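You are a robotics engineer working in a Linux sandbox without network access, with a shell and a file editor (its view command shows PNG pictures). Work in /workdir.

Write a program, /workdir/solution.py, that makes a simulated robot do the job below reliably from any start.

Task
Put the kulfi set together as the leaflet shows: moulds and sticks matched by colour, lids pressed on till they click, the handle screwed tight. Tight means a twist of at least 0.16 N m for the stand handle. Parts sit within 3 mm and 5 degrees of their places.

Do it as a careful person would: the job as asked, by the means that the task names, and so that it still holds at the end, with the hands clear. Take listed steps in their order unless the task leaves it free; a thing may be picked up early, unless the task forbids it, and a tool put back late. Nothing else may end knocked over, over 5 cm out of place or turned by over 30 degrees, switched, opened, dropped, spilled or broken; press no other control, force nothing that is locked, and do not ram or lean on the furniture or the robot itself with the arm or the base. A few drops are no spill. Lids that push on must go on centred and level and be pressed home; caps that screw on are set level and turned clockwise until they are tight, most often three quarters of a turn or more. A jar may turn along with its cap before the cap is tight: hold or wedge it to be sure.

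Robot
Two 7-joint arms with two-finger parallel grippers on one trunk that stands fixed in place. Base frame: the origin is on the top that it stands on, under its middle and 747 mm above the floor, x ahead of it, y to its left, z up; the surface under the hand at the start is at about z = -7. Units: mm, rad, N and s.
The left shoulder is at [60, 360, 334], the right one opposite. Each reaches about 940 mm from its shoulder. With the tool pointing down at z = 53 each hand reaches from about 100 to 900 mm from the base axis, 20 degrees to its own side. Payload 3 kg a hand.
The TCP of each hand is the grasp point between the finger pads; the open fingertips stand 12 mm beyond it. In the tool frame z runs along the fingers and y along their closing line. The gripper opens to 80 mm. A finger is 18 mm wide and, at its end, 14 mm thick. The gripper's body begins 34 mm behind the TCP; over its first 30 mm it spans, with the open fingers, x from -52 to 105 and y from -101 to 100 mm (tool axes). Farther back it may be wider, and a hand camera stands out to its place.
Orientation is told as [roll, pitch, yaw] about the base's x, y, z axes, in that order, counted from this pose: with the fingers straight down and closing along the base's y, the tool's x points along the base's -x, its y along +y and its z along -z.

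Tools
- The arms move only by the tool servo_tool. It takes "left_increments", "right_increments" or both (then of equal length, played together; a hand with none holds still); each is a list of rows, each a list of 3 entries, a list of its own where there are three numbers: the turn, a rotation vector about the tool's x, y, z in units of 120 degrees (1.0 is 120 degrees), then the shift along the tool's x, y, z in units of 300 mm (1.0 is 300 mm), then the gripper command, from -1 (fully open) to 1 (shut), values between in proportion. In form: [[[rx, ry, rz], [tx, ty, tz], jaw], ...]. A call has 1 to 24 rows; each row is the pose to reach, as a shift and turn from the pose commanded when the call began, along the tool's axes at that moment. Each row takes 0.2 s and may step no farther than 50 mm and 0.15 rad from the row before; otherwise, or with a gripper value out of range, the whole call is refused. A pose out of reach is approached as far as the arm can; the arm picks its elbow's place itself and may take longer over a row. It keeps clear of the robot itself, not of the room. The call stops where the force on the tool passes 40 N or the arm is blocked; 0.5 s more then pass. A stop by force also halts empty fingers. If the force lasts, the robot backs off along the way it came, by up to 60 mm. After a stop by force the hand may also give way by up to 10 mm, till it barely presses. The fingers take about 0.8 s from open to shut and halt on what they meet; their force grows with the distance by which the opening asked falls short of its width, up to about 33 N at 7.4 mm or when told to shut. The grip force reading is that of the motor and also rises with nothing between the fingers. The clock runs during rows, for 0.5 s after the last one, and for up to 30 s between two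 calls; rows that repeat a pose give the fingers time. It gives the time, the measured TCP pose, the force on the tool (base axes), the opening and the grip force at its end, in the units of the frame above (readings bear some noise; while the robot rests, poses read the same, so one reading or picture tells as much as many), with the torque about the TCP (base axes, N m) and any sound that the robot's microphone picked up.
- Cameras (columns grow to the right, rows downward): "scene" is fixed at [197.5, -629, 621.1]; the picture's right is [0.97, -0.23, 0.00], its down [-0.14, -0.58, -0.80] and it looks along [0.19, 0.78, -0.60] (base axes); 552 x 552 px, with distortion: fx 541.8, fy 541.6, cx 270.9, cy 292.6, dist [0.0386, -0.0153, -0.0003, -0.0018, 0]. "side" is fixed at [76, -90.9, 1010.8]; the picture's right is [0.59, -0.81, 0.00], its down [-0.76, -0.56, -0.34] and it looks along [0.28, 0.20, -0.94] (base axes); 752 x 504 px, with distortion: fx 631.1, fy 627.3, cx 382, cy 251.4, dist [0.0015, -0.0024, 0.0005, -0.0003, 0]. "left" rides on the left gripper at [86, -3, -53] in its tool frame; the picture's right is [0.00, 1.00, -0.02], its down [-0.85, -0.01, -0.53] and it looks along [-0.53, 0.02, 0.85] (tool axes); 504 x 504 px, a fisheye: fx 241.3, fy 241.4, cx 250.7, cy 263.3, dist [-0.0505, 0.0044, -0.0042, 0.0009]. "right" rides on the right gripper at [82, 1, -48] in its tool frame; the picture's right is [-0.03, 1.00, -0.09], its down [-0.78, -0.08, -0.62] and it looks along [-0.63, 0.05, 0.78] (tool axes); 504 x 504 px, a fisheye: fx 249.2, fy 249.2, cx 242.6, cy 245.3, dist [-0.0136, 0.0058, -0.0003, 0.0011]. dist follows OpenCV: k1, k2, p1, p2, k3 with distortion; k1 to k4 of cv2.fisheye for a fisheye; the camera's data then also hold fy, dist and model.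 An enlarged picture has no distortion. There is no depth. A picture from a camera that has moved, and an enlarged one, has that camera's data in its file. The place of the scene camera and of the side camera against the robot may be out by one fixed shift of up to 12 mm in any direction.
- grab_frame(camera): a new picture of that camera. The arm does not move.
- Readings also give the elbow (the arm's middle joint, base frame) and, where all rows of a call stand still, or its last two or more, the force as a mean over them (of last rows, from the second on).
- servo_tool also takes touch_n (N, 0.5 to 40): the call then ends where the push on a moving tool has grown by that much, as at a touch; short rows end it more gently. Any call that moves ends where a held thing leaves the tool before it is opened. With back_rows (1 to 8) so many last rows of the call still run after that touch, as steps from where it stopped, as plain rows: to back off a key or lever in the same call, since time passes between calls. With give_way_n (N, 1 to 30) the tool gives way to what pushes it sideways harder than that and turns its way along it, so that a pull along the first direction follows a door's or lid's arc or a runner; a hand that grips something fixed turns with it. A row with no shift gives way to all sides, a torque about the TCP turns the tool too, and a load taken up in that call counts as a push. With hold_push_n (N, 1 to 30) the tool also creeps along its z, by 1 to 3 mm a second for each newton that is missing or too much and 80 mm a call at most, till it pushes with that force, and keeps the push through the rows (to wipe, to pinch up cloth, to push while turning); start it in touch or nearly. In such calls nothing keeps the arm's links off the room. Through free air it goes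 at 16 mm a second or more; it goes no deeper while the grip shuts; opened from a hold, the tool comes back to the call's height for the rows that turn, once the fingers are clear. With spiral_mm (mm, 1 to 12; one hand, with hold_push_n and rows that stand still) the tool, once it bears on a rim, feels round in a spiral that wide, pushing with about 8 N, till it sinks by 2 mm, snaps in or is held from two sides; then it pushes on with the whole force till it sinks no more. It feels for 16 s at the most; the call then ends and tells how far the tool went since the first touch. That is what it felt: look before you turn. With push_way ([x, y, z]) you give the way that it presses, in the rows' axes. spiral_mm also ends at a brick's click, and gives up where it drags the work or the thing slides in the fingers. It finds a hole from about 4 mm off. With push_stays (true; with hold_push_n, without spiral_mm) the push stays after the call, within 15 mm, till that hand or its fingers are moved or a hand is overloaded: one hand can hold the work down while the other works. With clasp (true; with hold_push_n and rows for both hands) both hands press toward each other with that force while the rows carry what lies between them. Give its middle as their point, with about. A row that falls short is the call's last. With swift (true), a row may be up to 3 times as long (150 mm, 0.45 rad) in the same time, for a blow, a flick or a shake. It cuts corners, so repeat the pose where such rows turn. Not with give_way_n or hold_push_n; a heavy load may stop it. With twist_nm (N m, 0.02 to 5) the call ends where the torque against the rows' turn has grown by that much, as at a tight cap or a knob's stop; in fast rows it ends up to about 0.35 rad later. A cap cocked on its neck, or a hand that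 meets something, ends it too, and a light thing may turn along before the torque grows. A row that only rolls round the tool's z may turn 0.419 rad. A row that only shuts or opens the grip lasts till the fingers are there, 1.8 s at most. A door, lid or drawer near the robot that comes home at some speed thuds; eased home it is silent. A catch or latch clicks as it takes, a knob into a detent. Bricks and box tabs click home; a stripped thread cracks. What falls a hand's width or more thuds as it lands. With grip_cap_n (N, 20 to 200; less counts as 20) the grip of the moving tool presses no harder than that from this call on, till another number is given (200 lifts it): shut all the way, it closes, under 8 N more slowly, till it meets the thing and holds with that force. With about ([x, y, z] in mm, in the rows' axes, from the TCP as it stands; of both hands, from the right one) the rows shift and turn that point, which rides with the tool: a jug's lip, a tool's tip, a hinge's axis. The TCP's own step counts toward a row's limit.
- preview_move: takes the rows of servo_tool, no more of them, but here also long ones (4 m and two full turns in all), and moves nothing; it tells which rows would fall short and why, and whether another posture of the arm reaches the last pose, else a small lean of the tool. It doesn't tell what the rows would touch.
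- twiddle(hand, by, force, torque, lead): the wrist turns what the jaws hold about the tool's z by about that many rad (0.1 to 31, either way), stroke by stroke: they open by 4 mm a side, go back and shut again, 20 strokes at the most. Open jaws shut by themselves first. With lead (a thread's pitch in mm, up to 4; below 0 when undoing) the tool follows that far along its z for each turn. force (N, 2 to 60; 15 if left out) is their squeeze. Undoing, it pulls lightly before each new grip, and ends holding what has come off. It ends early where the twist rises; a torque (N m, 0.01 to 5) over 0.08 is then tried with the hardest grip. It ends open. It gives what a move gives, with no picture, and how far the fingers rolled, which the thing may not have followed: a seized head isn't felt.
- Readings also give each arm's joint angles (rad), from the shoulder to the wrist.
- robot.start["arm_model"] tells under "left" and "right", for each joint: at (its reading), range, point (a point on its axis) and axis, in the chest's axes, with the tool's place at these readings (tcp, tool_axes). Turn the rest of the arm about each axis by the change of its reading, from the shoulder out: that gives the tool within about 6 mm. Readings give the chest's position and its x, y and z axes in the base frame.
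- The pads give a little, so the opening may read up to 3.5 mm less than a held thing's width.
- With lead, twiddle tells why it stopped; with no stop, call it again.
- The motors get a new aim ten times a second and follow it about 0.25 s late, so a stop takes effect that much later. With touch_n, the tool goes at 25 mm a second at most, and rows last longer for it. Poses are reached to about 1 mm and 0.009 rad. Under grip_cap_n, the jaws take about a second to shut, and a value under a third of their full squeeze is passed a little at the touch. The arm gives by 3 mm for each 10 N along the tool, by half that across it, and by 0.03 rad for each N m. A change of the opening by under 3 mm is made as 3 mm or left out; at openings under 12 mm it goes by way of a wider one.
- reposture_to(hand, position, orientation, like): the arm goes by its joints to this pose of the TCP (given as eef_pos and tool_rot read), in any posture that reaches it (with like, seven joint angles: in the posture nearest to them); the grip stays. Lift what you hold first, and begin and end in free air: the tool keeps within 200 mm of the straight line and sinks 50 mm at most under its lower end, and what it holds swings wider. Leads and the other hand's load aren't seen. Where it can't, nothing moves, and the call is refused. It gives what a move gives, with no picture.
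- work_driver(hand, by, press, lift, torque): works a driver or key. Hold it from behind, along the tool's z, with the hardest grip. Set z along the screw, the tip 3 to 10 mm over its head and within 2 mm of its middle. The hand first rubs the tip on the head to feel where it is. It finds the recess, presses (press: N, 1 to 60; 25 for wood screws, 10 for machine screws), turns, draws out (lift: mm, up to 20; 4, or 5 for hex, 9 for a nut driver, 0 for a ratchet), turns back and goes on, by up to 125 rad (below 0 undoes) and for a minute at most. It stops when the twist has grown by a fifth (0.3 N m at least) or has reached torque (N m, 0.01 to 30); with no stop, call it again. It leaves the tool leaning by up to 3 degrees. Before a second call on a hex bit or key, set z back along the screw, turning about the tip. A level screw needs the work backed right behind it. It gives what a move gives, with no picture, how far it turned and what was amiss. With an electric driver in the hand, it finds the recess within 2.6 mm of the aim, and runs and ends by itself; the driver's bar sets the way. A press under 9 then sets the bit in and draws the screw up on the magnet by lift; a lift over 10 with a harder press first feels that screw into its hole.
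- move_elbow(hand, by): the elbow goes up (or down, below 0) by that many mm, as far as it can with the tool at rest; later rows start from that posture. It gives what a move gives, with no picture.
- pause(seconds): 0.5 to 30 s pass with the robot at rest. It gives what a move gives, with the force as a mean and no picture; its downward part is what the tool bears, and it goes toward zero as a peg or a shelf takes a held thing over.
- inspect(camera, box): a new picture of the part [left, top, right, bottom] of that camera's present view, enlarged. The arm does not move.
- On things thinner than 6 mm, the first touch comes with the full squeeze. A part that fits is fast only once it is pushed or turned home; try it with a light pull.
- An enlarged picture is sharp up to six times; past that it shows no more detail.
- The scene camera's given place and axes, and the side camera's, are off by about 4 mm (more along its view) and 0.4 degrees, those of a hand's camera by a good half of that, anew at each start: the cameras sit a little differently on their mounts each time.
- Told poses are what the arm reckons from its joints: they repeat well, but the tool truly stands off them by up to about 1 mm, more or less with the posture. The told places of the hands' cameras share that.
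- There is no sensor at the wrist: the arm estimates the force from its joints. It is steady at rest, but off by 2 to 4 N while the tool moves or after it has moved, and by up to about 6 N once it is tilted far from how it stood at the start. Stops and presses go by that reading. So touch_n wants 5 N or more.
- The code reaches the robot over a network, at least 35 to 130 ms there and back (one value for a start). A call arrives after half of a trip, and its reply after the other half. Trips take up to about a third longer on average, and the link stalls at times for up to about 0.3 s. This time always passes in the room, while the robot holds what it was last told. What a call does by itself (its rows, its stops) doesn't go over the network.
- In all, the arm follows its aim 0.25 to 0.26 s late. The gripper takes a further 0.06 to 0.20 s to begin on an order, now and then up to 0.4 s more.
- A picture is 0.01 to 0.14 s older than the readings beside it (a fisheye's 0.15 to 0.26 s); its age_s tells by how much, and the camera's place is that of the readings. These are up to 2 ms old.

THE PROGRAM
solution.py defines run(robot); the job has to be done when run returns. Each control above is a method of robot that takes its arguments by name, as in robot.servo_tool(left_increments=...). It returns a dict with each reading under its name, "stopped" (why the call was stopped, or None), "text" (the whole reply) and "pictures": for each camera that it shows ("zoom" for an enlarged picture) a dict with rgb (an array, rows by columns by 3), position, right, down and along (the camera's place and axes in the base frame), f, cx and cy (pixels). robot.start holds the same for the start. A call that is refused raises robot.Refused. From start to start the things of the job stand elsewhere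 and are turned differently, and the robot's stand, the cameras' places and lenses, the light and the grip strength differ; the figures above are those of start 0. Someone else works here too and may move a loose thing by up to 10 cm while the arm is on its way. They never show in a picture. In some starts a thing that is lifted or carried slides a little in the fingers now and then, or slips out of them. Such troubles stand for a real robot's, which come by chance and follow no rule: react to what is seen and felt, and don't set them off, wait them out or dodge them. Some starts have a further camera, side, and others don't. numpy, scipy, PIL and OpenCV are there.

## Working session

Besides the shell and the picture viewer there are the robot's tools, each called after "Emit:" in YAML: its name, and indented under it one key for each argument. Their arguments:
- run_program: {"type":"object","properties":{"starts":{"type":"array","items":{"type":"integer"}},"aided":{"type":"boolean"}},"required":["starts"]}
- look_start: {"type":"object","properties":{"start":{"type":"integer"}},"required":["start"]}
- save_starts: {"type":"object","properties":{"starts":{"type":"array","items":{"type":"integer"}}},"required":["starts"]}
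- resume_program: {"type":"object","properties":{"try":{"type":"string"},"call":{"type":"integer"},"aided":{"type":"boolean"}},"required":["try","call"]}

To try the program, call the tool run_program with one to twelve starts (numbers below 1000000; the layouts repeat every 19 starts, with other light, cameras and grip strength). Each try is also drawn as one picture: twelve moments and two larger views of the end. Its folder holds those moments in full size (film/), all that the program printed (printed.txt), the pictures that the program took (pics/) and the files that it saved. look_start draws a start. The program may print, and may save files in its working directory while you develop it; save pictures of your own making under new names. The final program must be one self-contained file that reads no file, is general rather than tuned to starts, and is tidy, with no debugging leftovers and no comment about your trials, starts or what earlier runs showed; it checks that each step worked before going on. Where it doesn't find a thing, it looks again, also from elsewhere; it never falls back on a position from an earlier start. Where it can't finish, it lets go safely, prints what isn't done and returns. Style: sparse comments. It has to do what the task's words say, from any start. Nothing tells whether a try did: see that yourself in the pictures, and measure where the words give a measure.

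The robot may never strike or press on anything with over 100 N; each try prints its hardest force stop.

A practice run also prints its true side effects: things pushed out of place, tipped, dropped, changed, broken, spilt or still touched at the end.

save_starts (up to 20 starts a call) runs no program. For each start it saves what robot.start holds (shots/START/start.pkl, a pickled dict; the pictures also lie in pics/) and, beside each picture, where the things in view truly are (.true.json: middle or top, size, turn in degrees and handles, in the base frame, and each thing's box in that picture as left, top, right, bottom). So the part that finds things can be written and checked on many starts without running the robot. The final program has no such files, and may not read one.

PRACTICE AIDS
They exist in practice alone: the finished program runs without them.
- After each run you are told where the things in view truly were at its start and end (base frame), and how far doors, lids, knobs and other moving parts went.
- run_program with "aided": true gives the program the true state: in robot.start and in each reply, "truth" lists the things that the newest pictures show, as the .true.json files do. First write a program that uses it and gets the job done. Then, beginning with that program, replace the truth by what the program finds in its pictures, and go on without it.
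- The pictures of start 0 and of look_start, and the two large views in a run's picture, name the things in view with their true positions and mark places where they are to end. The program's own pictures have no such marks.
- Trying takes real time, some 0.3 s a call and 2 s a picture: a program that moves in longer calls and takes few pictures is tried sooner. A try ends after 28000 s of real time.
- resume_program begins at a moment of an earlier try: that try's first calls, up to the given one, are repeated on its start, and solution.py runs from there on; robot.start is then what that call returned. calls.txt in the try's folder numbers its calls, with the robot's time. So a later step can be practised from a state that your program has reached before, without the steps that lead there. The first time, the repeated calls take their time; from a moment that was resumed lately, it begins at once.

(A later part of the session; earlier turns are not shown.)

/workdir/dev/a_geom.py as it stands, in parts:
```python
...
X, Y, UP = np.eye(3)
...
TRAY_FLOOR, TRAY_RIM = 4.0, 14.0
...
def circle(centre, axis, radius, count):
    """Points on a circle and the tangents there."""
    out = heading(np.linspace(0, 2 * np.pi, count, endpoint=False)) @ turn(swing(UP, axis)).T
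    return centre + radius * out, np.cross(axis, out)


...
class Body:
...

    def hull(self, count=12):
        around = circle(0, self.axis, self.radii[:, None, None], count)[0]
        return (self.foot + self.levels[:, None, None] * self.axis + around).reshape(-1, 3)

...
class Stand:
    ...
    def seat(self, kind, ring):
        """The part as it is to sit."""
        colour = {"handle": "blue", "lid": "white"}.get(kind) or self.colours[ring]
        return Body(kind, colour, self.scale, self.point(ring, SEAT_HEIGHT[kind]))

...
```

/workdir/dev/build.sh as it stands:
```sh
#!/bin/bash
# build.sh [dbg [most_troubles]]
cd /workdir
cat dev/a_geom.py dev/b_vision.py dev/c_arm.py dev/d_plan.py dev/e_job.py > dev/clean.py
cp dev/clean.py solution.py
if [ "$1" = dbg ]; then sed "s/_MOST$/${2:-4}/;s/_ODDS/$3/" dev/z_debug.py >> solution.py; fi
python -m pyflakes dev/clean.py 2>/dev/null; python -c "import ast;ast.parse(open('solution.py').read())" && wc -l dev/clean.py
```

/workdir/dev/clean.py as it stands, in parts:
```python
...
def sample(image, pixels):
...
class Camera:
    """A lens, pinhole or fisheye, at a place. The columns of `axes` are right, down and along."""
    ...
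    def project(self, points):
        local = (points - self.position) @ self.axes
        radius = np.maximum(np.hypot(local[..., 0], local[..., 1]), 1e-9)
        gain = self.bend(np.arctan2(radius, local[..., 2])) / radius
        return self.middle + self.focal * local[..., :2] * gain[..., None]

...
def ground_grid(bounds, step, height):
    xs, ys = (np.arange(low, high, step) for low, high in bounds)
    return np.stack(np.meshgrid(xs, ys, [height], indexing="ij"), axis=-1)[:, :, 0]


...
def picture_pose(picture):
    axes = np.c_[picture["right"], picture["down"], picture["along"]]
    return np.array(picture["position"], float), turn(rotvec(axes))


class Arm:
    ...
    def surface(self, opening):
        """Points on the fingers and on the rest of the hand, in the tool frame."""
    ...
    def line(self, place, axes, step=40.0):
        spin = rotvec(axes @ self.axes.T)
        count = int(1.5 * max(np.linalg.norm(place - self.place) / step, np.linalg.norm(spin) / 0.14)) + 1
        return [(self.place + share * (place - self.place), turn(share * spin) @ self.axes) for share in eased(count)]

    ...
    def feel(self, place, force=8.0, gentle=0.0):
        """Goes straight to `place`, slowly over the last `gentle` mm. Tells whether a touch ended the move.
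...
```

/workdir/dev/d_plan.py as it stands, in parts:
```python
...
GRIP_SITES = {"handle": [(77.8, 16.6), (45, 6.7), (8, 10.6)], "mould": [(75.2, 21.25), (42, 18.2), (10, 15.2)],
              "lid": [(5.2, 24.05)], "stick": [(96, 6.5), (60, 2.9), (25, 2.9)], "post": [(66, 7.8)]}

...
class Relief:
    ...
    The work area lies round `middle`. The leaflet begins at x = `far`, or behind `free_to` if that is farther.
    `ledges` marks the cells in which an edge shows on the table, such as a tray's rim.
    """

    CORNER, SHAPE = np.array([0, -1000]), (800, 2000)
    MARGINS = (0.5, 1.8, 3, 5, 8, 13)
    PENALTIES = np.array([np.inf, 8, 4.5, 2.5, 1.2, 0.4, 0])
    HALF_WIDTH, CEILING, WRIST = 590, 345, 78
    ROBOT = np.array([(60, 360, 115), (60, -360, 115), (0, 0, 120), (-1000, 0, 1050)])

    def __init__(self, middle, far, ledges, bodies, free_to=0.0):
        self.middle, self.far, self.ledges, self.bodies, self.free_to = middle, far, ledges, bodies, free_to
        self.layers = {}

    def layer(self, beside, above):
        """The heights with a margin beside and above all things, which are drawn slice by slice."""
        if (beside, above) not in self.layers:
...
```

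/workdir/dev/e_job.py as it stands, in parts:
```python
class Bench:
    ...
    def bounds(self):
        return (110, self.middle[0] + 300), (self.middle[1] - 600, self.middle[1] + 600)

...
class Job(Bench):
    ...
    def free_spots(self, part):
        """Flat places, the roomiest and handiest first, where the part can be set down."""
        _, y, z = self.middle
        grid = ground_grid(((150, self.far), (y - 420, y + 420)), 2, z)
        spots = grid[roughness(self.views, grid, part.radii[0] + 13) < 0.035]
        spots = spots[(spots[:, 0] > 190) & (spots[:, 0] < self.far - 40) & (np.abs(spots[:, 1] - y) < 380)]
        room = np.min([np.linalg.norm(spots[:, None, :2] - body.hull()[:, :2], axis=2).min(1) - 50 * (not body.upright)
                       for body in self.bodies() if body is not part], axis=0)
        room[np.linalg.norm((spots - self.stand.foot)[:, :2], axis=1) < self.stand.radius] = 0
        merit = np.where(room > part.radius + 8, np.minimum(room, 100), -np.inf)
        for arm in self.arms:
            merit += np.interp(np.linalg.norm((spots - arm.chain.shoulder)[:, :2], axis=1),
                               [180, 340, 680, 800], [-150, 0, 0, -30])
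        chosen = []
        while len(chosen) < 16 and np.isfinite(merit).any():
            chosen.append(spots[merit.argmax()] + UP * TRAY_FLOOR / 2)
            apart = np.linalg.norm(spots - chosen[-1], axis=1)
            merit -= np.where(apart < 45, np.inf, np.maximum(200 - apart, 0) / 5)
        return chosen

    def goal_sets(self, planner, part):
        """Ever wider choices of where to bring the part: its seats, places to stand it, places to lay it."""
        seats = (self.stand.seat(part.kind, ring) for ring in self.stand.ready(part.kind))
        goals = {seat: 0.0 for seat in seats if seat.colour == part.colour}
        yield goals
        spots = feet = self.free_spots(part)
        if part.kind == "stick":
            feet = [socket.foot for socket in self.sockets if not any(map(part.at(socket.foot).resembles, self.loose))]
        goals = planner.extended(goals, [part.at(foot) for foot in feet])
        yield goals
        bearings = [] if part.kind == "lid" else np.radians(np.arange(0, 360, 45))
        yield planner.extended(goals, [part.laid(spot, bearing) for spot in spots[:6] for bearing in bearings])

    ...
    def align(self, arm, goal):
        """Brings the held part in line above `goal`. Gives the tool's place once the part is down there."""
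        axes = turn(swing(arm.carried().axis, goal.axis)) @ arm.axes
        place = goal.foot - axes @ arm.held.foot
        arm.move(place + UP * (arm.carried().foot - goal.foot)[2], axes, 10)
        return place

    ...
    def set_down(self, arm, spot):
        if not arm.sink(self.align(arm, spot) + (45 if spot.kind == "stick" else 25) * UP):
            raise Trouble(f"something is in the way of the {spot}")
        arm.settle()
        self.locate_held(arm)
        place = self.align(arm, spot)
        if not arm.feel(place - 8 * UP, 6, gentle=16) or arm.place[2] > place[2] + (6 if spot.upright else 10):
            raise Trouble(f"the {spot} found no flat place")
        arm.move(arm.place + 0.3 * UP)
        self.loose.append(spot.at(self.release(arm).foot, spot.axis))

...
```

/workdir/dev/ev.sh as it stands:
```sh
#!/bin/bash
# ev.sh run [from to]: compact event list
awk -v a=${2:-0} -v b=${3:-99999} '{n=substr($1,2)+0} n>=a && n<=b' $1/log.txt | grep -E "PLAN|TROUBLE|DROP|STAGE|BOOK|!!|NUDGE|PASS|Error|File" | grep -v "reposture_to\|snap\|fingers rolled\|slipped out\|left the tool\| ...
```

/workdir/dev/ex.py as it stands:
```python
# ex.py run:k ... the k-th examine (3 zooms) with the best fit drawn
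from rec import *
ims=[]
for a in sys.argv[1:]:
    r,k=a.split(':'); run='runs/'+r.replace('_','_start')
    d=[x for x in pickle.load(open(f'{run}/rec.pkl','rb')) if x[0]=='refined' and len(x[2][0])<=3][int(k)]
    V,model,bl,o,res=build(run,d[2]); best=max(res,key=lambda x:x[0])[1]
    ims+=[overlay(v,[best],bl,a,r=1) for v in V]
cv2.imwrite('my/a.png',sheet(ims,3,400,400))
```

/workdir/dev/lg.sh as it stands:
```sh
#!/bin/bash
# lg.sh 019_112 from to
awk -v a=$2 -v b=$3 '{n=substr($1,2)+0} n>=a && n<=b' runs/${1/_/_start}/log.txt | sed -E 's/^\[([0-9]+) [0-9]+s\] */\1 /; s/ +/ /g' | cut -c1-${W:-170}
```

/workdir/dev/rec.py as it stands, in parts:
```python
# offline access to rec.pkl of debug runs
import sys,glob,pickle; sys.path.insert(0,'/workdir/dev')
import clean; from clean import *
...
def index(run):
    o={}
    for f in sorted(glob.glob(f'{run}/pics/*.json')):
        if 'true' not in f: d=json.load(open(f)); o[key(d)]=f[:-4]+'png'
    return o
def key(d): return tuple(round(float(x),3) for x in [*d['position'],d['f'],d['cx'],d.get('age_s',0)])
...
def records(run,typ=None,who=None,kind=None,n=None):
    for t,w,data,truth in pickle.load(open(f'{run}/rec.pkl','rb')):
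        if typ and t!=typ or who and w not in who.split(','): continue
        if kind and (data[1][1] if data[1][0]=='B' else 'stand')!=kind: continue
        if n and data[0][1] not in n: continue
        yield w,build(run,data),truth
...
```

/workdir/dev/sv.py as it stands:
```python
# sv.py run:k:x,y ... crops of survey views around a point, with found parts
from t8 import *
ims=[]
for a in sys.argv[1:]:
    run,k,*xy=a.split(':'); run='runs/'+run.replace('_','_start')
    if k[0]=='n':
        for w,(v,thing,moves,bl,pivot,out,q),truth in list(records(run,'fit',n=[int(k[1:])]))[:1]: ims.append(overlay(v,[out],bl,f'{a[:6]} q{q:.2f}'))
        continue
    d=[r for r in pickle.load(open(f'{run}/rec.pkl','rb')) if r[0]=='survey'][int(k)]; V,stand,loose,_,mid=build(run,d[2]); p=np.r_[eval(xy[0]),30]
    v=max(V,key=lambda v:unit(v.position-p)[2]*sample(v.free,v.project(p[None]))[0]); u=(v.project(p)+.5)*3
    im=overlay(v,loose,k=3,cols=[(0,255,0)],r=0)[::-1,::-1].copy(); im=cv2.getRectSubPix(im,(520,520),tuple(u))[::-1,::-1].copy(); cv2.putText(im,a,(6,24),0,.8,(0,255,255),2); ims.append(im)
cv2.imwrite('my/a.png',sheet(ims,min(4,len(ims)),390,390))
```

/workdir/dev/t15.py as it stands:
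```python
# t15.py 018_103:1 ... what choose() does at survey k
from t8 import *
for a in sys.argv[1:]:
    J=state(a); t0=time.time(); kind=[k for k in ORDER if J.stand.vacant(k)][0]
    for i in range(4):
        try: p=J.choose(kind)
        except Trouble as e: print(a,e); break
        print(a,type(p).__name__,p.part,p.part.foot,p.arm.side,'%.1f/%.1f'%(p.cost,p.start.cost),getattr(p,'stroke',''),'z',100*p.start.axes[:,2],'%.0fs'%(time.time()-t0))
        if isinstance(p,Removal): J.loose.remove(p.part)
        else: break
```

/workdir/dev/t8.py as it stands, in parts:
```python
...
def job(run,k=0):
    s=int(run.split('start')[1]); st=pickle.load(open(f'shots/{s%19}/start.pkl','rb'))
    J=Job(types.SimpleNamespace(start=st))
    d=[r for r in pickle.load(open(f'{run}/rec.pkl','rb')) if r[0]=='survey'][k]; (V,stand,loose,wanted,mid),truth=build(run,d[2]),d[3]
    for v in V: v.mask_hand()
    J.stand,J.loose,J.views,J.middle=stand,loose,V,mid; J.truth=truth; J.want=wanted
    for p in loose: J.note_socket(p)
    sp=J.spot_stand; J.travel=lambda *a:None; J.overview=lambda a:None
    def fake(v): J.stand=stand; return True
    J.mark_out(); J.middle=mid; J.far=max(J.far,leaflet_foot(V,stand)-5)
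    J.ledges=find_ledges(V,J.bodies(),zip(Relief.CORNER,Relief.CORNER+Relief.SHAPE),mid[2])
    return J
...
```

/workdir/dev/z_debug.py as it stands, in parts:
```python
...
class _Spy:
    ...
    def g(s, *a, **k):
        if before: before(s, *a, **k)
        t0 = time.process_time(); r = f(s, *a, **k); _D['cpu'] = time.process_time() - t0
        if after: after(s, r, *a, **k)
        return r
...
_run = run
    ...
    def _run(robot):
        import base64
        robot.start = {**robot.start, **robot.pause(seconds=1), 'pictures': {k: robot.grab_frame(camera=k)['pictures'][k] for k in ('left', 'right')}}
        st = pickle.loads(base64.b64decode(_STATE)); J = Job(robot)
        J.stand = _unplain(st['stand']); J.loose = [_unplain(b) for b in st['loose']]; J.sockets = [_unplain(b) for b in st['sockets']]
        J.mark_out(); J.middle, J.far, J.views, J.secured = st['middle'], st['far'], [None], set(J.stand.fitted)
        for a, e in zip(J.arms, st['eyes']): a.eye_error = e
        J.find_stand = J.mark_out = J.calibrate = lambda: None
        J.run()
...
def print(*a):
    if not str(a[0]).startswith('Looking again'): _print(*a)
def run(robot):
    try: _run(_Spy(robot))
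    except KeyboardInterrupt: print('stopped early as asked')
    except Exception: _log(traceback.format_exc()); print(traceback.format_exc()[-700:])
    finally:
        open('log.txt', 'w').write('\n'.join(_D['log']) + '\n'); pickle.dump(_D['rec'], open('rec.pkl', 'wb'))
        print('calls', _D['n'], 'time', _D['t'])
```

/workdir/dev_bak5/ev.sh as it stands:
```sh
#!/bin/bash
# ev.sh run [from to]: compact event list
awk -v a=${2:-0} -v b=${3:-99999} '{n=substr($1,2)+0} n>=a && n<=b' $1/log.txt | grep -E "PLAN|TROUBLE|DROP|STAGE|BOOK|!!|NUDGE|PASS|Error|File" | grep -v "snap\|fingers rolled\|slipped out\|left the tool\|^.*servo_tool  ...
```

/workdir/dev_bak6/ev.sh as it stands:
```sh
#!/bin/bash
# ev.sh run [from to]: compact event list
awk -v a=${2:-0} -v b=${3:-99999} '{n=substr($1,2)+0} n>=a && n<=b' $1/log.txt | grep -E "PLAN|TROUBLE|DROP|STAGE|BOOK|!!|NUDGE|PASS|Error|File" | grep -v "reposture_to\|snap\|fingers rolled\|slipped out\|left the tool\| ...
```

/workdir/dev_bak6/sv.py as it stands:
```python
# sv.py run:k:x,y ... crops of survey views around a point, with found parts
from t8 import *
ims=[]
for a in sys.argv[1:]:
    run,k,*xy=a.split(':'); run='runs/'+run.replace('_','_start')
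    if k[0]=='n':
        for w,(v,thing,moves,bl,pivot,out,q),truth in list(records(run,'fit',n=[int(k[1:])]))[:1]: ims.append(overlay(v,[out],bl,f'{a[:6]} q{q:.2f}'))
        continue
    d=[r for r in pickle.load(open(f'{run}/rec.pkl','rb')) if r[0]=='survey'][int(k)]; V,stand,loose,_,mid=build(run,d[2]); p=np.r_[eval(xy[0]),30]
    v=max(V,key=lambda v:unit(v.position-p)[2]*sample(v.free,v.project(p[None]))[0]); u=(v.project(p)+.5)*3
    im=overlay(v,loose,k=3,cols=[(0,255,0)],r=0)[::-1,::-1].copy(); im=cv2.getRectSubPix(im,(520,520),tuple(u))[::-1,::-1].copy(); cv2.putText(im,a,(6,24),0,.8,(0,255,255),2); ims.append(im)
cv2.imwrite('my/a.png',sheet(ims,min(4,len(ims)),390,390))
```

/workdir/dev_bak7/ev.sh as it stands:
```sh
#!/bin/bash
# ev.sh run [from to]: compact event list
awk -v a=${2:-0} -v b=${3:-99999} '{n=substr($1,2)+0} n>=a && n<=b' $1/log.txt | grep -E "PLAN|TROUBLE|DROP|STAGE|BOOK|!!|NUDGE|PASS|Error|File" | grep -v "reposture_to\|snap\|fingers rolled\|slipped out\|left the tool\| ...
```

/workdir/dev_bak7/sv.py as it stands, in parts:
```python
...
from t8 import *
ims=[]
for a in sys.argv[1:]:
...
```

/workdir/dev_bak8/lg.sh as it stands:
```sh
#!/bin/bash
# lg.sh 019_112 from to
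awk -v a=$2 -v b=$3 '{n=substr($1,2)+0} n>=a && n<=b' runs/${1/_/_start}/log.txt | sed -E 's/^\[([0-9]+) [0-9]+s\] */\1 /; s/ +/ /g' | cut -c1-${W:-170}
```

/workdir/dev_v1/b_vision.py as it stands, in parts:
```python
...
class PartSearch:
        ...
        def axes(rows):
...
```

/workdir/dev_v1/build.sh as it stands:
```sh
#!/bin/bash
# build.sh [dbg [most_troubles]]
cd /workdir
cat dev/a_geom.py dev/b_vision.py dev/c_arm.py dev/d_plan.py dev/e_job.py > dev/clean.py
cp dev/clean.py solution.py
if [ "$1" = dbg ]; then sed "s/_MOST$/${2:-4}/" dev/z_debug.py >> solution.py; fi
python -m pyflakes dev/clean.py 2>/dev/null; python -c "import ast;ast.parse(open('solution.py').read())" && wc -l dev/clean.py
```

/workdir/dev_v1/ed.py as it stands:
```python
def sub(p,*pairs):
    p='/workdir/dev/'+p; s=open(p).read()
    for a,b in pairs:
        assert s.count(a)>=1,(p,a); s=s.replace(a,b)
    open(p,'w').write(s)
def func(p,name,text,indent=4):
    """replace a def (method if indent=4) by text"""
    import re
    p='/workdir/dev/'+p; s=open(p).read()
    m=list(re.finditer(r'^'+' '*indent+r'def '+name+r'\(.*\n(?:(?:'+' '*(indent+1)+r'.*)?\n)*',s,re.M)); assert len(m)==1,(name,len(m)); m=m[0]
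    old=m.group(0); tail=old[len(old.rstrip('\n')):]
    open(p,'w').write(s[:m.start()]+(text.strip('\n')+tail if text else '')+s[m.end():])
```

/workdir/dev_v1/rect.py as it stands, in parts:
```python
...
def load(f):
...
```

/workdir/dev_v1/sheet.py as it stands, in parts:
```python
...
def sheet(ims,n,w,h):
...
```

```bash
cd /workdir && ls runs/024_start146/film | tr '\n' ' '; sed -n '401,418p' runs/024_start146/calls.txt | tr '\n' ';'; OMP_NUM_THREADS=1 python - <<'E'
import sys; sys.path.insert(0,'/workdir/dev')
from t8 import *
run='runs/024_start146'
fs=sorted(glob.glob(run+'/pics/*.png'),key=lambda f:int(f.split('/')[-1].split('_')[0]))
v=[d for w,d,t in records(run,'fit',n=[418])][0][0]
R=pickle.load(open(f'{run}/rec.pkl','rb')); pic=[r for r in R if r[0]=='fit' and r[2][0][1]==418][0][2][0][2]
f=index(run)[key(pic)]; i=fs.index(f); print(fs[i-1:i+1])
ex=[r for r in R if r[0]=='refined' and len(r[2][0])<=3]
ims=[cv2.imread(fs[i-1])[::-1,::-1].copy(), cv2.imread(sorted(glob.glob(run+'/film/*'))[-1])]
cv2.imwrite('my/a.png',sheet(ims,2,620,620))
E
```

```text
00_0s.png 01_36s.png 02_83s.png 03_123s.png 04_192s.png 05_273s.png 06_537s.png 07_748s.png 08_972s.png 09_1135s.png 10_1326s.png 11_1544s.png 401 764.0 s inspect;402 764.9 s servo_tool;403 768.5 s servo_tool;404 769.4 s servo_tool;405 770.6 s servo_tool;406 772.2 s servo_tool;407 774.4 s servo_tool;408 779.5 s servo_tool;409 782.9 s servo_tool;410 783.8 s servo_tool;411 784.6 s servo_tool;412 789.8 s servo_tool;413 792.9 s servo_tool;414 793.7 s servo_tool;415 794.7 s servo_tool;416 796.0 s pause;417 796.1 s grab_frame;418 796.2 s inspect;['runs/024_start146/pics/462_right.png', 'runs/024_start146/pics/463_zoom.png']
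```

View /workdir/my/a.png

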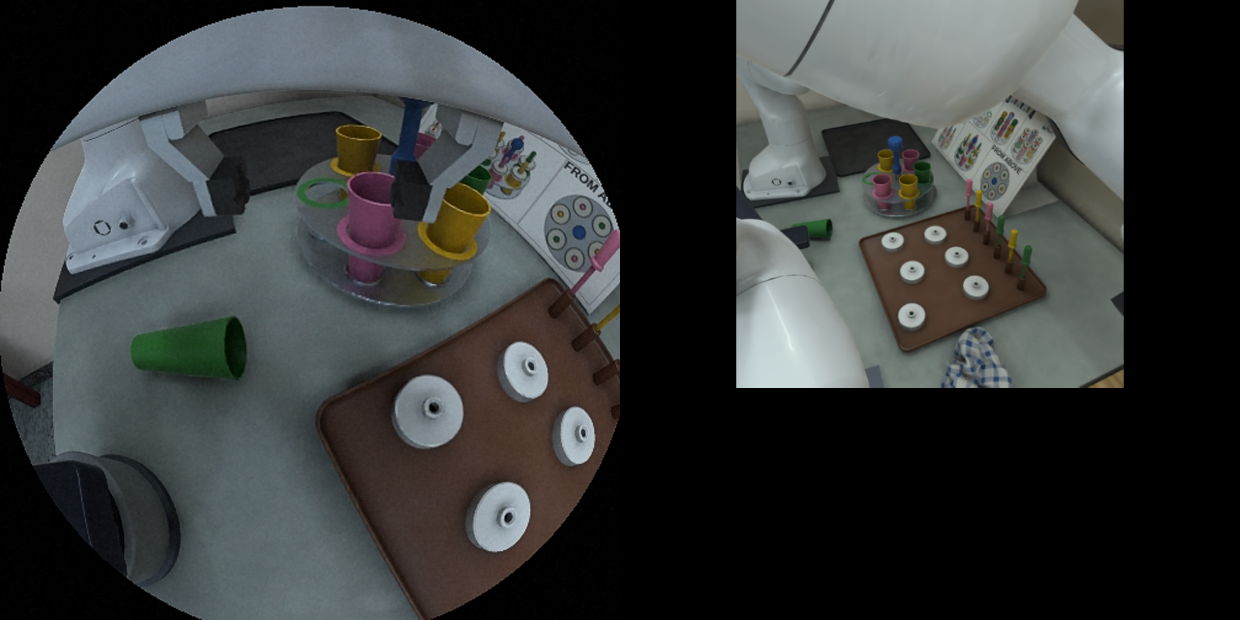

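```bash
cd /workdir && cat dev/ov.py; OMP_NUM_THREADS=1 python - <<'E'
import sys; sys.path.insert(0,'/workdir/dev')
from t8 import *
import json
ims=[]
for f in ['runs/024_start146/pics/462_right','start0/pics/000_side']+[g[:-4] for g in sorted(glob.glob('shots/*/pics/*side.png'))[:2]]:
    d=json.load(open(f+'.json')); im=cv2.imread(f+'.png'); d['rgb']=im
    c=Camera(d,*picture_pose(d)); g=ground_grid(((-150,330),(-200,420)),1.0,-6)
    o=sample(im.astype(np.float32),c.project(g)).astype(np.uint8)
    for r in (60,90,120): cv2.circle(o,(200,150),r,(0,255,255),1)
    cv2.circle(o,(560,210),115,(0,255,255),1); cv2.line(o,(0,200),(620,200),(0,255,0),1); cv2.line(o,(0,150),(620,150),(255,0,0),1)
    ims.append(o[::-1,::-1].copy())
cv2.imwrite('my/a.png',sheet(ims,2,620,480))
E
```

```text
# ov.py run:k ... mosaic of the table from the survey views, with found parts
from t8 import *
ims=[]
for a in sys.argv[1:]:
    run,k=a.split(':'); run='runs/'+run.replace('_','_start')
    d=[r for r in pickle.load(open(f'{run}/rec.pkl','rb')) if r[0]=='survey'][int(k)]; V,stand,loose,_,mid=build(run,d[2])
    grid=ground_grid(((90,680),(mid[1]-660,mid[1]+660)),1,mid[2]+10); best=np.full(grid.shape[:2],-1.); im=np.zeros(grid.shape,np.float32)
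    for v in V:
        v.mask_hand(); u=v.project(grid); w=unit(v.position-grid)[...,2]*sample(v.free,u); m=w>best; best[m]=w[m]; im[m]=(sample(v.rgb,u)*110/np.median(v.rgb))[m]
    im=np.clip(im,0,255).astype(np.uint8)[...,::-1].copy()
    for p in loose: cv2.circle(im,(int(p.centre[1]-grid[0,0,1]),int(p.centre[0]-90)),34,(0,0,255) if p.kind=='lid' else (0,255,0),2 if p.kind=='lid' else 1)
    im=im[::-1,::-1].copy(); cv2.putText(im,a,(6,34),0,1.2,(0,255,255),2); ims.append(im)
cv2.imwrite('my/a.png',sheet(ims,min(2,len(ims)),784,350))
```

View /workdir/my/a.png

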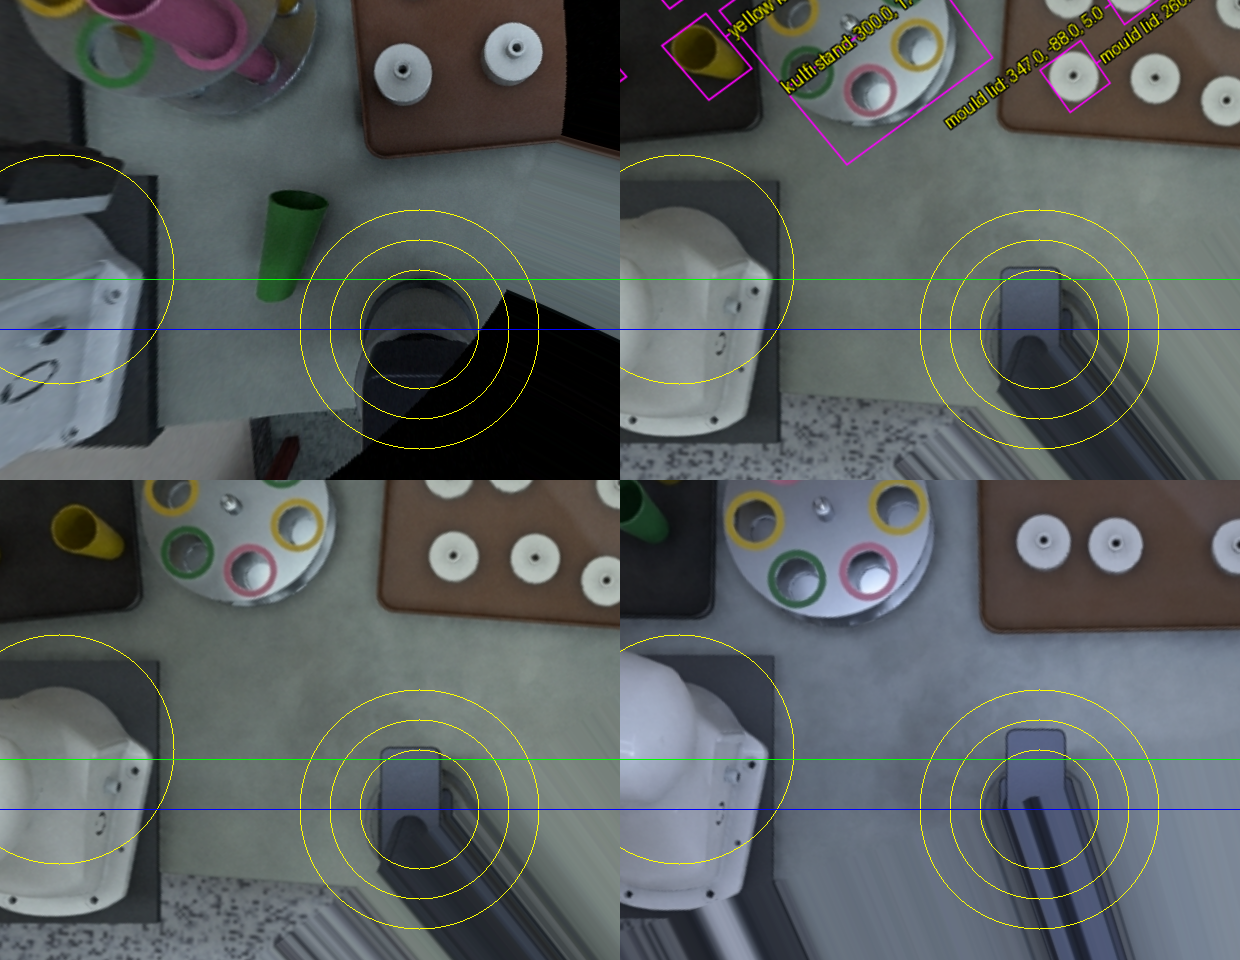

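```bash
cd /workdir && cat > /tmp/e5.py <<'E'
import sys; sys.path.insert(0,'/workdir/dev')
from ed import *
sub('d_plan.py',('(0, 0, 120), (-1000, 0, 1050)','(0, 0, 85), (-1000, 0, 980)'),
('''"lid": [(5.2, 24.05)], "stick": [(96, 6.5), (60, 2.9), (25, 2.9)], "post": [(66, 7.8)]}''','''"lid": [(5.2, 24.05), (-1, 24.05)], "stick": [(96, 6.5), (60, 2.9), (25, 2.9)], "post": [(66, 7.8)]}'''))
sub('e_job.py',('''        return (110, self.middle[0] + 300), (''','''        return (10 if self.background else 110, self.middle[0] + 300), ('''),
('''        merit = np.where(room > part.radius + 8, np.minimum(room, 100), -np.inf)''','''        merit = np.where(room > part.radius + 8, np.minimum(room, 100) + np.minimum(spots[:, 0], 250) / 2, -np.inf)'''),
('''        goals = {seat: 0.0 for seat in seats if seat.colour == part.colour}''','''        goals = {seat: 0.0 for seat in seats if seat.colour == part.colour
                 and not any(other.covers(seat) for other in self.loose if other is not part)}'''))
sub('a_geom.py',('''    def hull(self, count=12):''','''    def covers(self, seat):
        """Whether the part is in the way of one that comes down into the seat."""
        hull = self.hull()
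        return ((np.linalg.norm((hull - seat.foot)[:, :2], axis=1) < seat.radii[0]) & (hull[:, 2] > seat.foot[2])).any()

    def hull(self, count=12):'''))
E
python /tmp/e5.py && dev/build.sh dbg 16 && grep -c SURVEY runs/024_start140/log.txt runs/024_start146/log.txt; (OMP_NUM_THREADS=1 python dev/t15.py 024_146:1 & OMP_NUM_THREADS=1 python dev/t15.py 024_140:1 024_140:2; wait)
```

```text
1987 dev/clean.py
runs/024_start140/log.txt:13
runs/024_start146/log.txt:7
024_140:1 Transfer pink mould [413. 524.  16.] left 6.9/0.6  z [-10.   3. -99.] 1s
024_140:2 Transfer white lid [435. 178. 107.] left 2.5/2.5  z [  -1.    0. -100.] 1s
024_146:1 Transfer green mould [ 50. 132.   7.] right 9.6/0.6  z [-29.  10. -95.] 8s
```

```bash
cd /workdir && for s in 141 142 143 144 145; do echo "== $s"; dev/ev.sh runs/024_start$s | grep -v "home\|lean0 cost[0-3]\.\|PLAN .*mould\|STAGE .*mould" | cut -c1-100; done
```

```text
== 141
281 TROUBLE the green-mould is not where it was
336 BOOK green-mould loose [ 96 172 10] tilt84
541 DROP white-lid [359 -94 214]
601 BOOK white-lid loose [ 38 -185 -83] tilt0
624 DROP white-lid [ 252 -102 216]
684 BOOK white-lid loose [ -32 -163 -83] tilt0 
741 DROP white-lid [288 209 215]
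807 BOOK white-lid loose [-1 0 1] tilt0
824 DROP white-lid [289 -63 215 ]
888 BOOK white-lid loose [-1 -0 0] tilt0
910 BOOK white-lid loose [-66 -92 -66] tilt163 
996 PLAN white-lid [287 209 86] right lean0 cost4.8/2.1
1022 PLAN white-lid [206 53 18] az-0.96 right lean-187 cost6.6/6.6
1065 STAGE white-lid [270 -16 0]
== 142
463 DROP white-lid [367 117 212]
520 BOOK white-lid loose [1 0 0] tilt0 
578 DROP white-lid [ 237 -187 214]
635 BOOK white-lid loose [2 0 0] tilt0 
659 BOOK white-lid loose [ 44 -50 -66] tilt168 
758 PLAN white-lid [410 67 18] az-0.98 right lean-199 cost8.7/8.7
801 STAGE white-lid [278 -9 1]
807 TROUBLE the white-lid found no flat place
853 STAGE white-lid [334 -7 1]
903 STAGE white-lid [334 -53 1]
955 STAGE white-lid [ 340 -115 1]
1007 STAGE white-lid [ 338 -163 1]
1037 DROP white-lid [ 337 -164 68 ]
1100 BOOK white-lid loose [ -26 -282 -82] tilt0 
== 143
127 PLAN blue-handle [410 472 0] left lean0 cost4.0/0.0
149 STAGE blue-handle [290 48 -1]
511 DROP white-lid [328 -62 220]
571 BOOK white-lid loose [ 48 -150 -86] tilt0
594 DROP white-lid [ 253 -170 221]
655 BOOK white-lid loose [ 16 -221 -86] tilt0 
679 DROP white-lid [266 250 220]
745 BOOK white-lid loose [ 0 -1 0] tilt0
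762 DROP white-lid [324 -83 220]
827 BOOK white-lid loose [ 0 -1 1] tilt0
848 BOOK white-lid loose [ -40 -110 -67] tilt179 
848 PLAN white-lid [267 28 18] az-1.00 right lean-179 cost0.0/0.0
890 STAGE white-lid [268 -41 -1]
896 TROUBLE the white-lid found no flat place
952 BOOK white-lid loose [0 0 0] tilt0
963 STAGE white-lid [226 -25 -1]
969 TROUBLE the white-lid found no flat place
1024 BOOK white-lid loose [ 0 -1 1] tilt0
1036 STAGE white-lid [242 -71 -1]
1042 TROUBLE the white-lid found no flat place
1097 BOOK white-lid loose [-0 -0 1] tilt1
1109 STAGE white-lid [ 242 -117 -1]
1232 PLAN white-lid [265 250 87] right lean0 cost4.6/2.1
1254 PLAN white-lid [ 241 -117 2] left lean0 cost6.6/0.0
1281 STAGE white-lid [270 18 -1]
== 144
427 DROP white-lid [ 236 -161 214]
484 BOOK white-lid loose [ -6 -54 -67] tilt159 
506 DROP white-lid [333 -94 215]
562 BOOK white-lid loose [ -35 -116 -83] tilt0 
582 BOOK white-lid loose [ -6 -55 -64] tilt169 
599 DROP white-lid [ 355 -162 212]
660 BOOK white-lid loose [ -7 -174 -83] tilt0
681 BOOK white-lid loose [ -6 -54 -67] tilt160 
752 PLAN white-lid [ 334 -265 -0] right lean12 cost5.9/0.4
775 STAGE white-lid [ 296 -168 -2]
806 DROP white-lid [ 296 -168 216]
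865 BOOK white-lid loose [ 31 -140 -63] tilt179 
885 BOOK white-lid loose [ -5 -52 -67] tilt161 
885 PLAN white-lid [ 403 -110 18] az-1.00 left lean204 cost3.1/3.1
934 STAGE white-lid [192 123 -2]
979 PLAN white-lid [ 238 -260 -0] left lean-12 cost6.5/1.1
1007 STAGE white-lid [ 346 -178 -2]
1056 PLAN DRAG white-lid [343 -45 14 ] az-1.00 left SHOVE[-26 -22 0 ] cost10.9/1.2
1131 BOOK white-lid loose [ -4 -51 -66] tilt164 
1131 PLAN DRAG white-lid [344 -43 14] az-1.00 right SHOVE[-27 -21 0 ] cost12.1/1.6
1204 BOOK white-lid loose [-11 -53 -66] tilt161 
1204 PLAN DRAG white-lid [338 -46 14] az-1.00 left SHOVE[-26 -22 0 ] cost15.7/2.6
1280 BOOK white-lid loose [-15 -84 -60] tilt154 
1280 PLAN white-lid [357 -54 22] az-0.90 right lean-154 cost5.9/5.9
1324 STAGE white-lid [ 314 -104 -2]
== 145
402 DROP white-lid [390 187 190]
408 TROUBLE the yellow-mould is not where it was
468 BOOK white-lid loose [1 0 1] tilt0 
491 DROP white-lid [436 96 191]
555 BOOK white-lid loose [-0 0 0] tilt0
575 BOOK white-lid loose [1 0 0] tilt0 
602 TROUBLE the green-mould is not where it was
655 BOOK white-lid loose [-0 1 0] tilt0
675 BOOK white-lid loose [0 1 1] tilt0 
766 DROP white-lid [377 519 191]
828 BOOK white-lid loose [ 39 202 -74] tilt0
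844 DROP white-lid [427 391 61]
905 BOOK white-lid loose [ 39 204 -74] tilt0
941 PLAN white-lid [350 446 -2 ] left lean12 cost5.2/0.2
965 STAGE white-lid [320 -43 -4 ]
1015 PLAN white-lid [346 327 -2 ] left lean24 cost6.7/0.4
1042 STAGE white-lid [322 -43 -4 ]
```

```bash
cd /workdir && dev/lg.sh 024_142 770 905 | grep -v "refined\|SURVEY" | cut -c1-150; dev/lg.sh 024_143 868 970 | grep -v "refined\|SURVEY" | cut -c1-150; OMP_NUM_THREADS=1 python dev/sv.py 024_142:n805 024_143:n894 024_141:n1069 024_144:n938
```

```text
770 fit locate white lid q0.91 d[-0.2 -0.5 0.2] tilt0.2/168.1
772 feel 8 free left over [-0.4 0.4 -0.4] F [-0.7 -1.1 0.8]
773 width 50.2 q [0.54, 0.61, 0.28, 2.22, -0.27, 0.26, -0.58]
780 fit locate_held white lid q0.91 d[ 0.2 0.2 -0.1] tilt0.4/90.0
788 width 50.2 q [0.72, -0.15, -0.26, 2.67, 1.94, 1.28, -1.02]
801 fit locate_held white lid q0.96 d[-0.6 0.4 0.9] tilt0.5/0.6
801 STAGE white lid [278. -9. 1.1] q [0.66, 0.05, 0.36, 2.64, -0.04, 0.45, 0.01]
805 fit locate_held white lid q0.96 d[-0.1 0. 0. ] tilt0.0/0.1
807 feel 6 touch left over [ 0.6 -0.2 14.3] F [-2. -1.2 1. ]
807 TROUBLE the white lid found no flat place
853 fit locate_held white lid q0.96 d[ 0. -0. -0.] tilt0.1/0.9
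853 STAGE white lid [334. -7. 1.1] q [0.57, 0.06, 0.36, 2.54, -0.05, 0.54, 0.04]
857 fit locate_held white lid q0.98 d[-0. 0. 0.] tilt0.0/0.3
859 feel 6 touch left over [ 0.3 0.1 14.2] F [-0.9 -0.4 1.6]
859 TROUBLE the white lid found no flat place
903 fit locate_held white lid q0.95 d[-0. 0. 0.] tilt0.1/0.5
903 STAGE white lid [334. -53. 1.1] q [0.55, 0.16, 0.43, 2.41, -0.12, 0.59, 0.54]
869 fit locate_held white lid q0.83 d[ 0.2 -0.2 0.1] tilt0.8/90.5
877 width 52.9 q [0.62, -0.13, -0.16, 2.67, 1.96, 1.32, -1.02]
890 fit locate_held white lid q0.92 d[0.3 0.6 0.8] tilt0.9/1.1
890 STAGE white lid [268. -41.9 -1.9] q [0.66, 0.18, 0.41, 2.56, -0.17, 0.43, 0.17]
894 fit locate_held white lid q0.94 d[0. 0.1 0. ] tilt0.3/0.4
896 feel 6 touch left over [ 0.4 -0.8 14.5] F [0.5 1.4 0.1]
896 TROUBLE the white lid found no flat place
952 BOOK white lid loose [0.5 0.1 0.6] tilt0.4 err[0.5 0.2 0.4] tt0
963 fit locate_held white lid q0.98 d[ 0. -0. -0.] tilt0.1/1.2
963 STAGE white lid [226. -25.9 -1.9] q [0.56, 0.15, 0.56, 2.66, -0.22, 0.37, 0.8]
967 fit locate_held white lid q0.97 d[-0. 0. 0.] tilt0.0/0.1
969 feel 6 touch left over [ 0.5 -0.2 14.5] F [0.5 1.9 2. ]
969 TROUBLE the white lid found no flat place
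```

View /workdir/my/a.png

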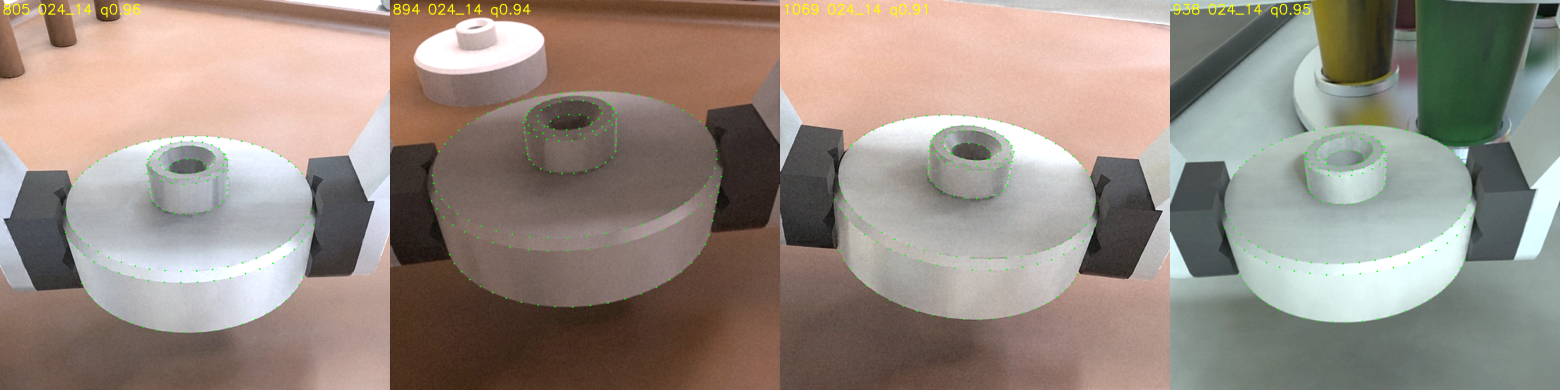

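```bash
cd /workdir && python - <<'E'
import sys; sys.path.insert(0,'/workdir/dev')
from ed import *
sub('e_job.py',('''        place = self.align(arm, spot)
        if not arm.feel(place - 8 * UP, 6, gentle=16) or arm.place[2] > place[2] + (6 if spot.upright else 10):
''','''        touched = arm.feel(self.align(arm, spot) - 8 * UP, 6, gentle=18)
        points = np.vstack([arm.held.hull(), arm.surface(arm.grip.width)[0]])
        if not touched or (arm.place + points @ arm.axes.T)[:, 2].min() > self.middle[2] + TRAY_FLOOR + 5:
'''))
E
dev/build.sh dbg 16
dev/lg.sh 024_144 1056 1282 | grep -v "refined\|SURVEY\|repos" | cut -c1-150; grep -c "refined white lid 3" runs/024_start144/log.txt;  OMP_NUM_THREADS=1 python dev/ex.py 024_144:-3 024_144:-1
```

```text
1988 dev/clean.py
1056 fit locate white lid q0.96 d[ 1.3 0.9 -0.1] tilt0.1/0.1
1056 BOOK white lid home [ 1.2 0.9 -0.1] tilt0.1 
1056 PLAN DRAG white lid [343.5 -45.7 14. ] az-1.00 left SHOVE[-26.7 -22.6 0. ] cost10.9/1.2 cpu21
1065 width 0.0 q [0.71, 0.16, 0.42, 2.24, -0.71, 1.1, -0.77]
1067 feel 6 touch left over [ 0.4 -0.6 23.8] F [-0.5 0. 1.1]
1069 feel 6 touch left over [ 0.1 -0.6 19.3] F [-0.6 -0.5 0.8]
1071 feel 6 touch left over [-0.2 -0.6 11.9] F [-0.6 -0.3 1.7]
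1073 feel 6 touch left over [-0. -0.4 9. ] F [-1.9 1. 1. ]
1131 BOOK white lid loose [ -4.3 -51.8 -66.9] tilt164.4 
1131 PLAN DRAG white lid [344.4 -43.3 14.5] az-1.00 right SHOVE[-27.6 -21.5 0. ] cost12.1/1.6 cpu18
1136 width 0.0 q [0.41, -0.14, 0.39, 2.62, 0.41, 0.63, -1.62]
1138 feel 6 touch left over [ 0.7 -0.3 25.4] F [-0.6 -1.1 2.4]
1140 feel 6 touch left over [ 0.8 -0.6 24.1] F [-0.9 -2. 2.9]
1142 feel 6 touch left over [ 1.3 -0.5 22.6] F [ 0. -1.7 2.3]
1144 feel 6 touch left over [ 1. -1.7 20.9] F [ 1. -2.1 3.2]
1204 BOOK white lid loose [-11.5 -53.6 -66.6] tilt161.2 
1204 PLAN DRAG white lid [338.1 -46.9 14.6] az-1.00 left SHOVE[-26.7 -22.6 0. ] cost15.7/2.6 cpu22
1214 width 0.0 q [0.82, 0.13, 0.14, 2.25, -0.04, 0.97, -3.2]
1216 feel 6 touch left over [ 0.2 -0.6 25.8] F [ 0.9 -1.5 0. ]
1218 feel 6 touch left over [ 0.1 -1.4 22.4] F [-2.7 -1.5 1.4]
1220 feel 6 touch left over [ 0.3 -1. 21.2] F [-1.3 0. 1.2]
1222 feel 6 touch left over [-0.1 -1.9 19.5] F [-1.8 -0.5 1.9]
1280 BOOK white lid loose [-15.1 -84.5 -60.3] tilt154.0 
1280 PLAN white lid [357.7 -54.7 22.2] az-0.90 right lean-154 w51.9 cost5.9/5.9 cpu0
10
```

View /workdir/my/a.png

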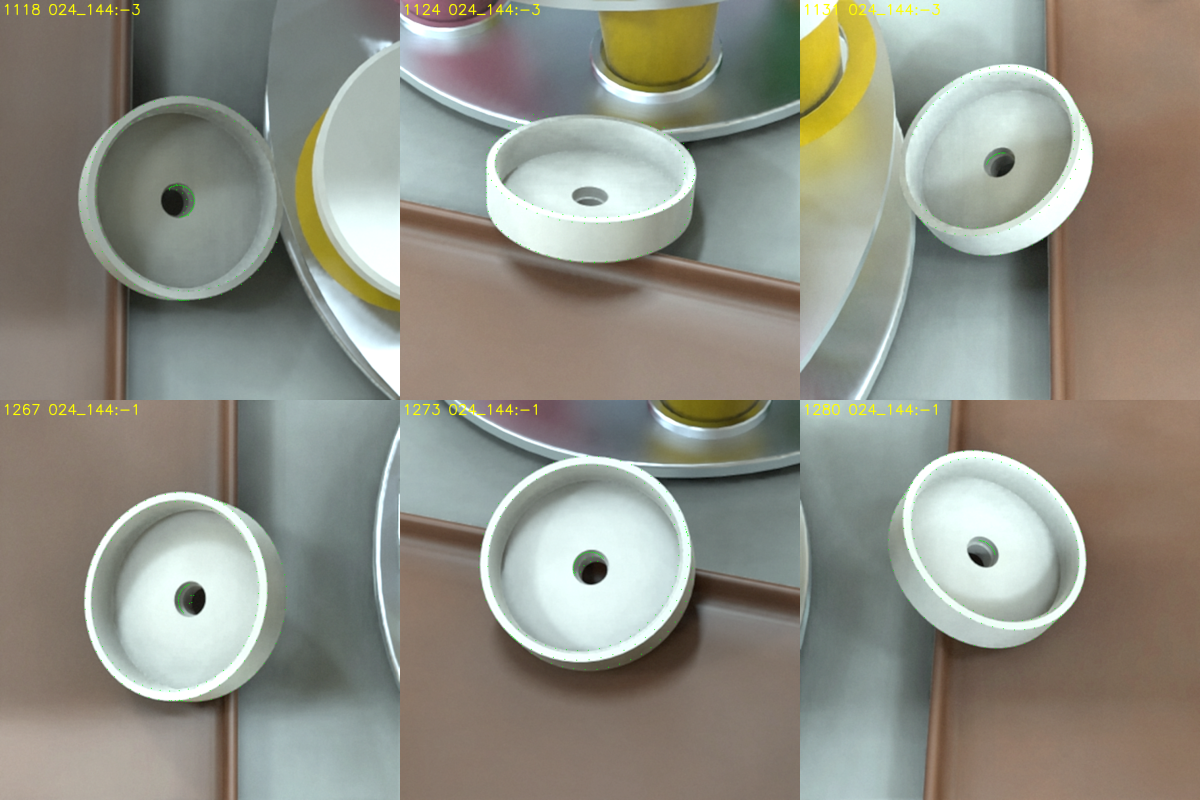

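```bash
cd /workdir && python - <<'E'
import sys; sys.path.insert(0,'/workdir/dev')
from ed import *
l="        robot.start = {**robot.start, **robot.pause(seconds=1), 'pictures': {k: robot.grab_frame(camera=k)['pictures'][k] for k in ('left', 'right')}}\n"
sub('z_debug.py',(l,""),("def run(robot):\n    try: _run(_Spy(robot))","def run(robot):\n    robot = _Spy(robot)\n    if len(robot.start.get('pictures', ())) < 3:\n"+l+"    try: _run(robot)"))
E
dev/build.sh dbg 12; head -12 runs/020_start124/log.txt | cut -c1-160; python dev/tr.py runs/020_start124 "kulfi stand" | head -5
```

```text
1988 dev/clean.py
[94 121s] TROUBLE the stand's rings can't be made out
[138 187s]   !! reposture_to  [[0.26, -0.391, 0.009, 2.513, 0.003, 1.016, 0.265], [0.463, -0.457, -0.698, 2.519, -0.34, 1.007, 0.005], [460.3, 250.1, 319.9], [4
[158 220s]   !! servo_tool  ['right hand out of reach, approached as far as the arm can: row 7 (row 7: the arm would meet the other arm; short by 6.0 mm and 0.0
[159 222s] TROUBLE the right arm did not get there (out of reach)
[221 311s]   !! reposture_to  [[-0.546, -0.367, -0.346, 2.525, -0.145, 0.972, -0.784], [0.262, -0.387, 0.005, 2.512, 0.003, 1.021, 0.265], [319.9, 689.6, 299.2]
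[225 323s]   !! servo_tool  ['right hand out of reach, approached as far as the arm can: row 3 (row 3: the arm would meet the other arm; short by 6.0 mm and 0.0
[226 324s] TROUBLE the right arm did not get there (out of reach)
[288 420s]   !! servo_tool  ['right hand out of reach, approached as far as the arm can: row 5 (row 5: the arm would meet the other arm; short by 4.0 mm and 0.0
[289 421s] TROUBLE the right arm did not get there (out of reach)
[335 495s]   !! reposture_to  [[0.258, -0.391, 0.009, 2.513, 0.003, 1.016, 0.267], [0.169, -0.377, -0.421, 2.522, -0.182, 0.974, -0.124], [460.2, 250.3, 319.9],
[355 528s]   !! servo_tool  ['right hand out of reach, approached as far as the arm can: row 6 (row 6: the arm would meet the other arm; short by 7.0 mm and 0.0
[356 530s] TROUBLE the right arm did not get there (out of reach)
5 spot_stand kulfi stand [319. 206.  42.] 0
20 calibrate kulfi stand [224. 219.  42.] 0
```

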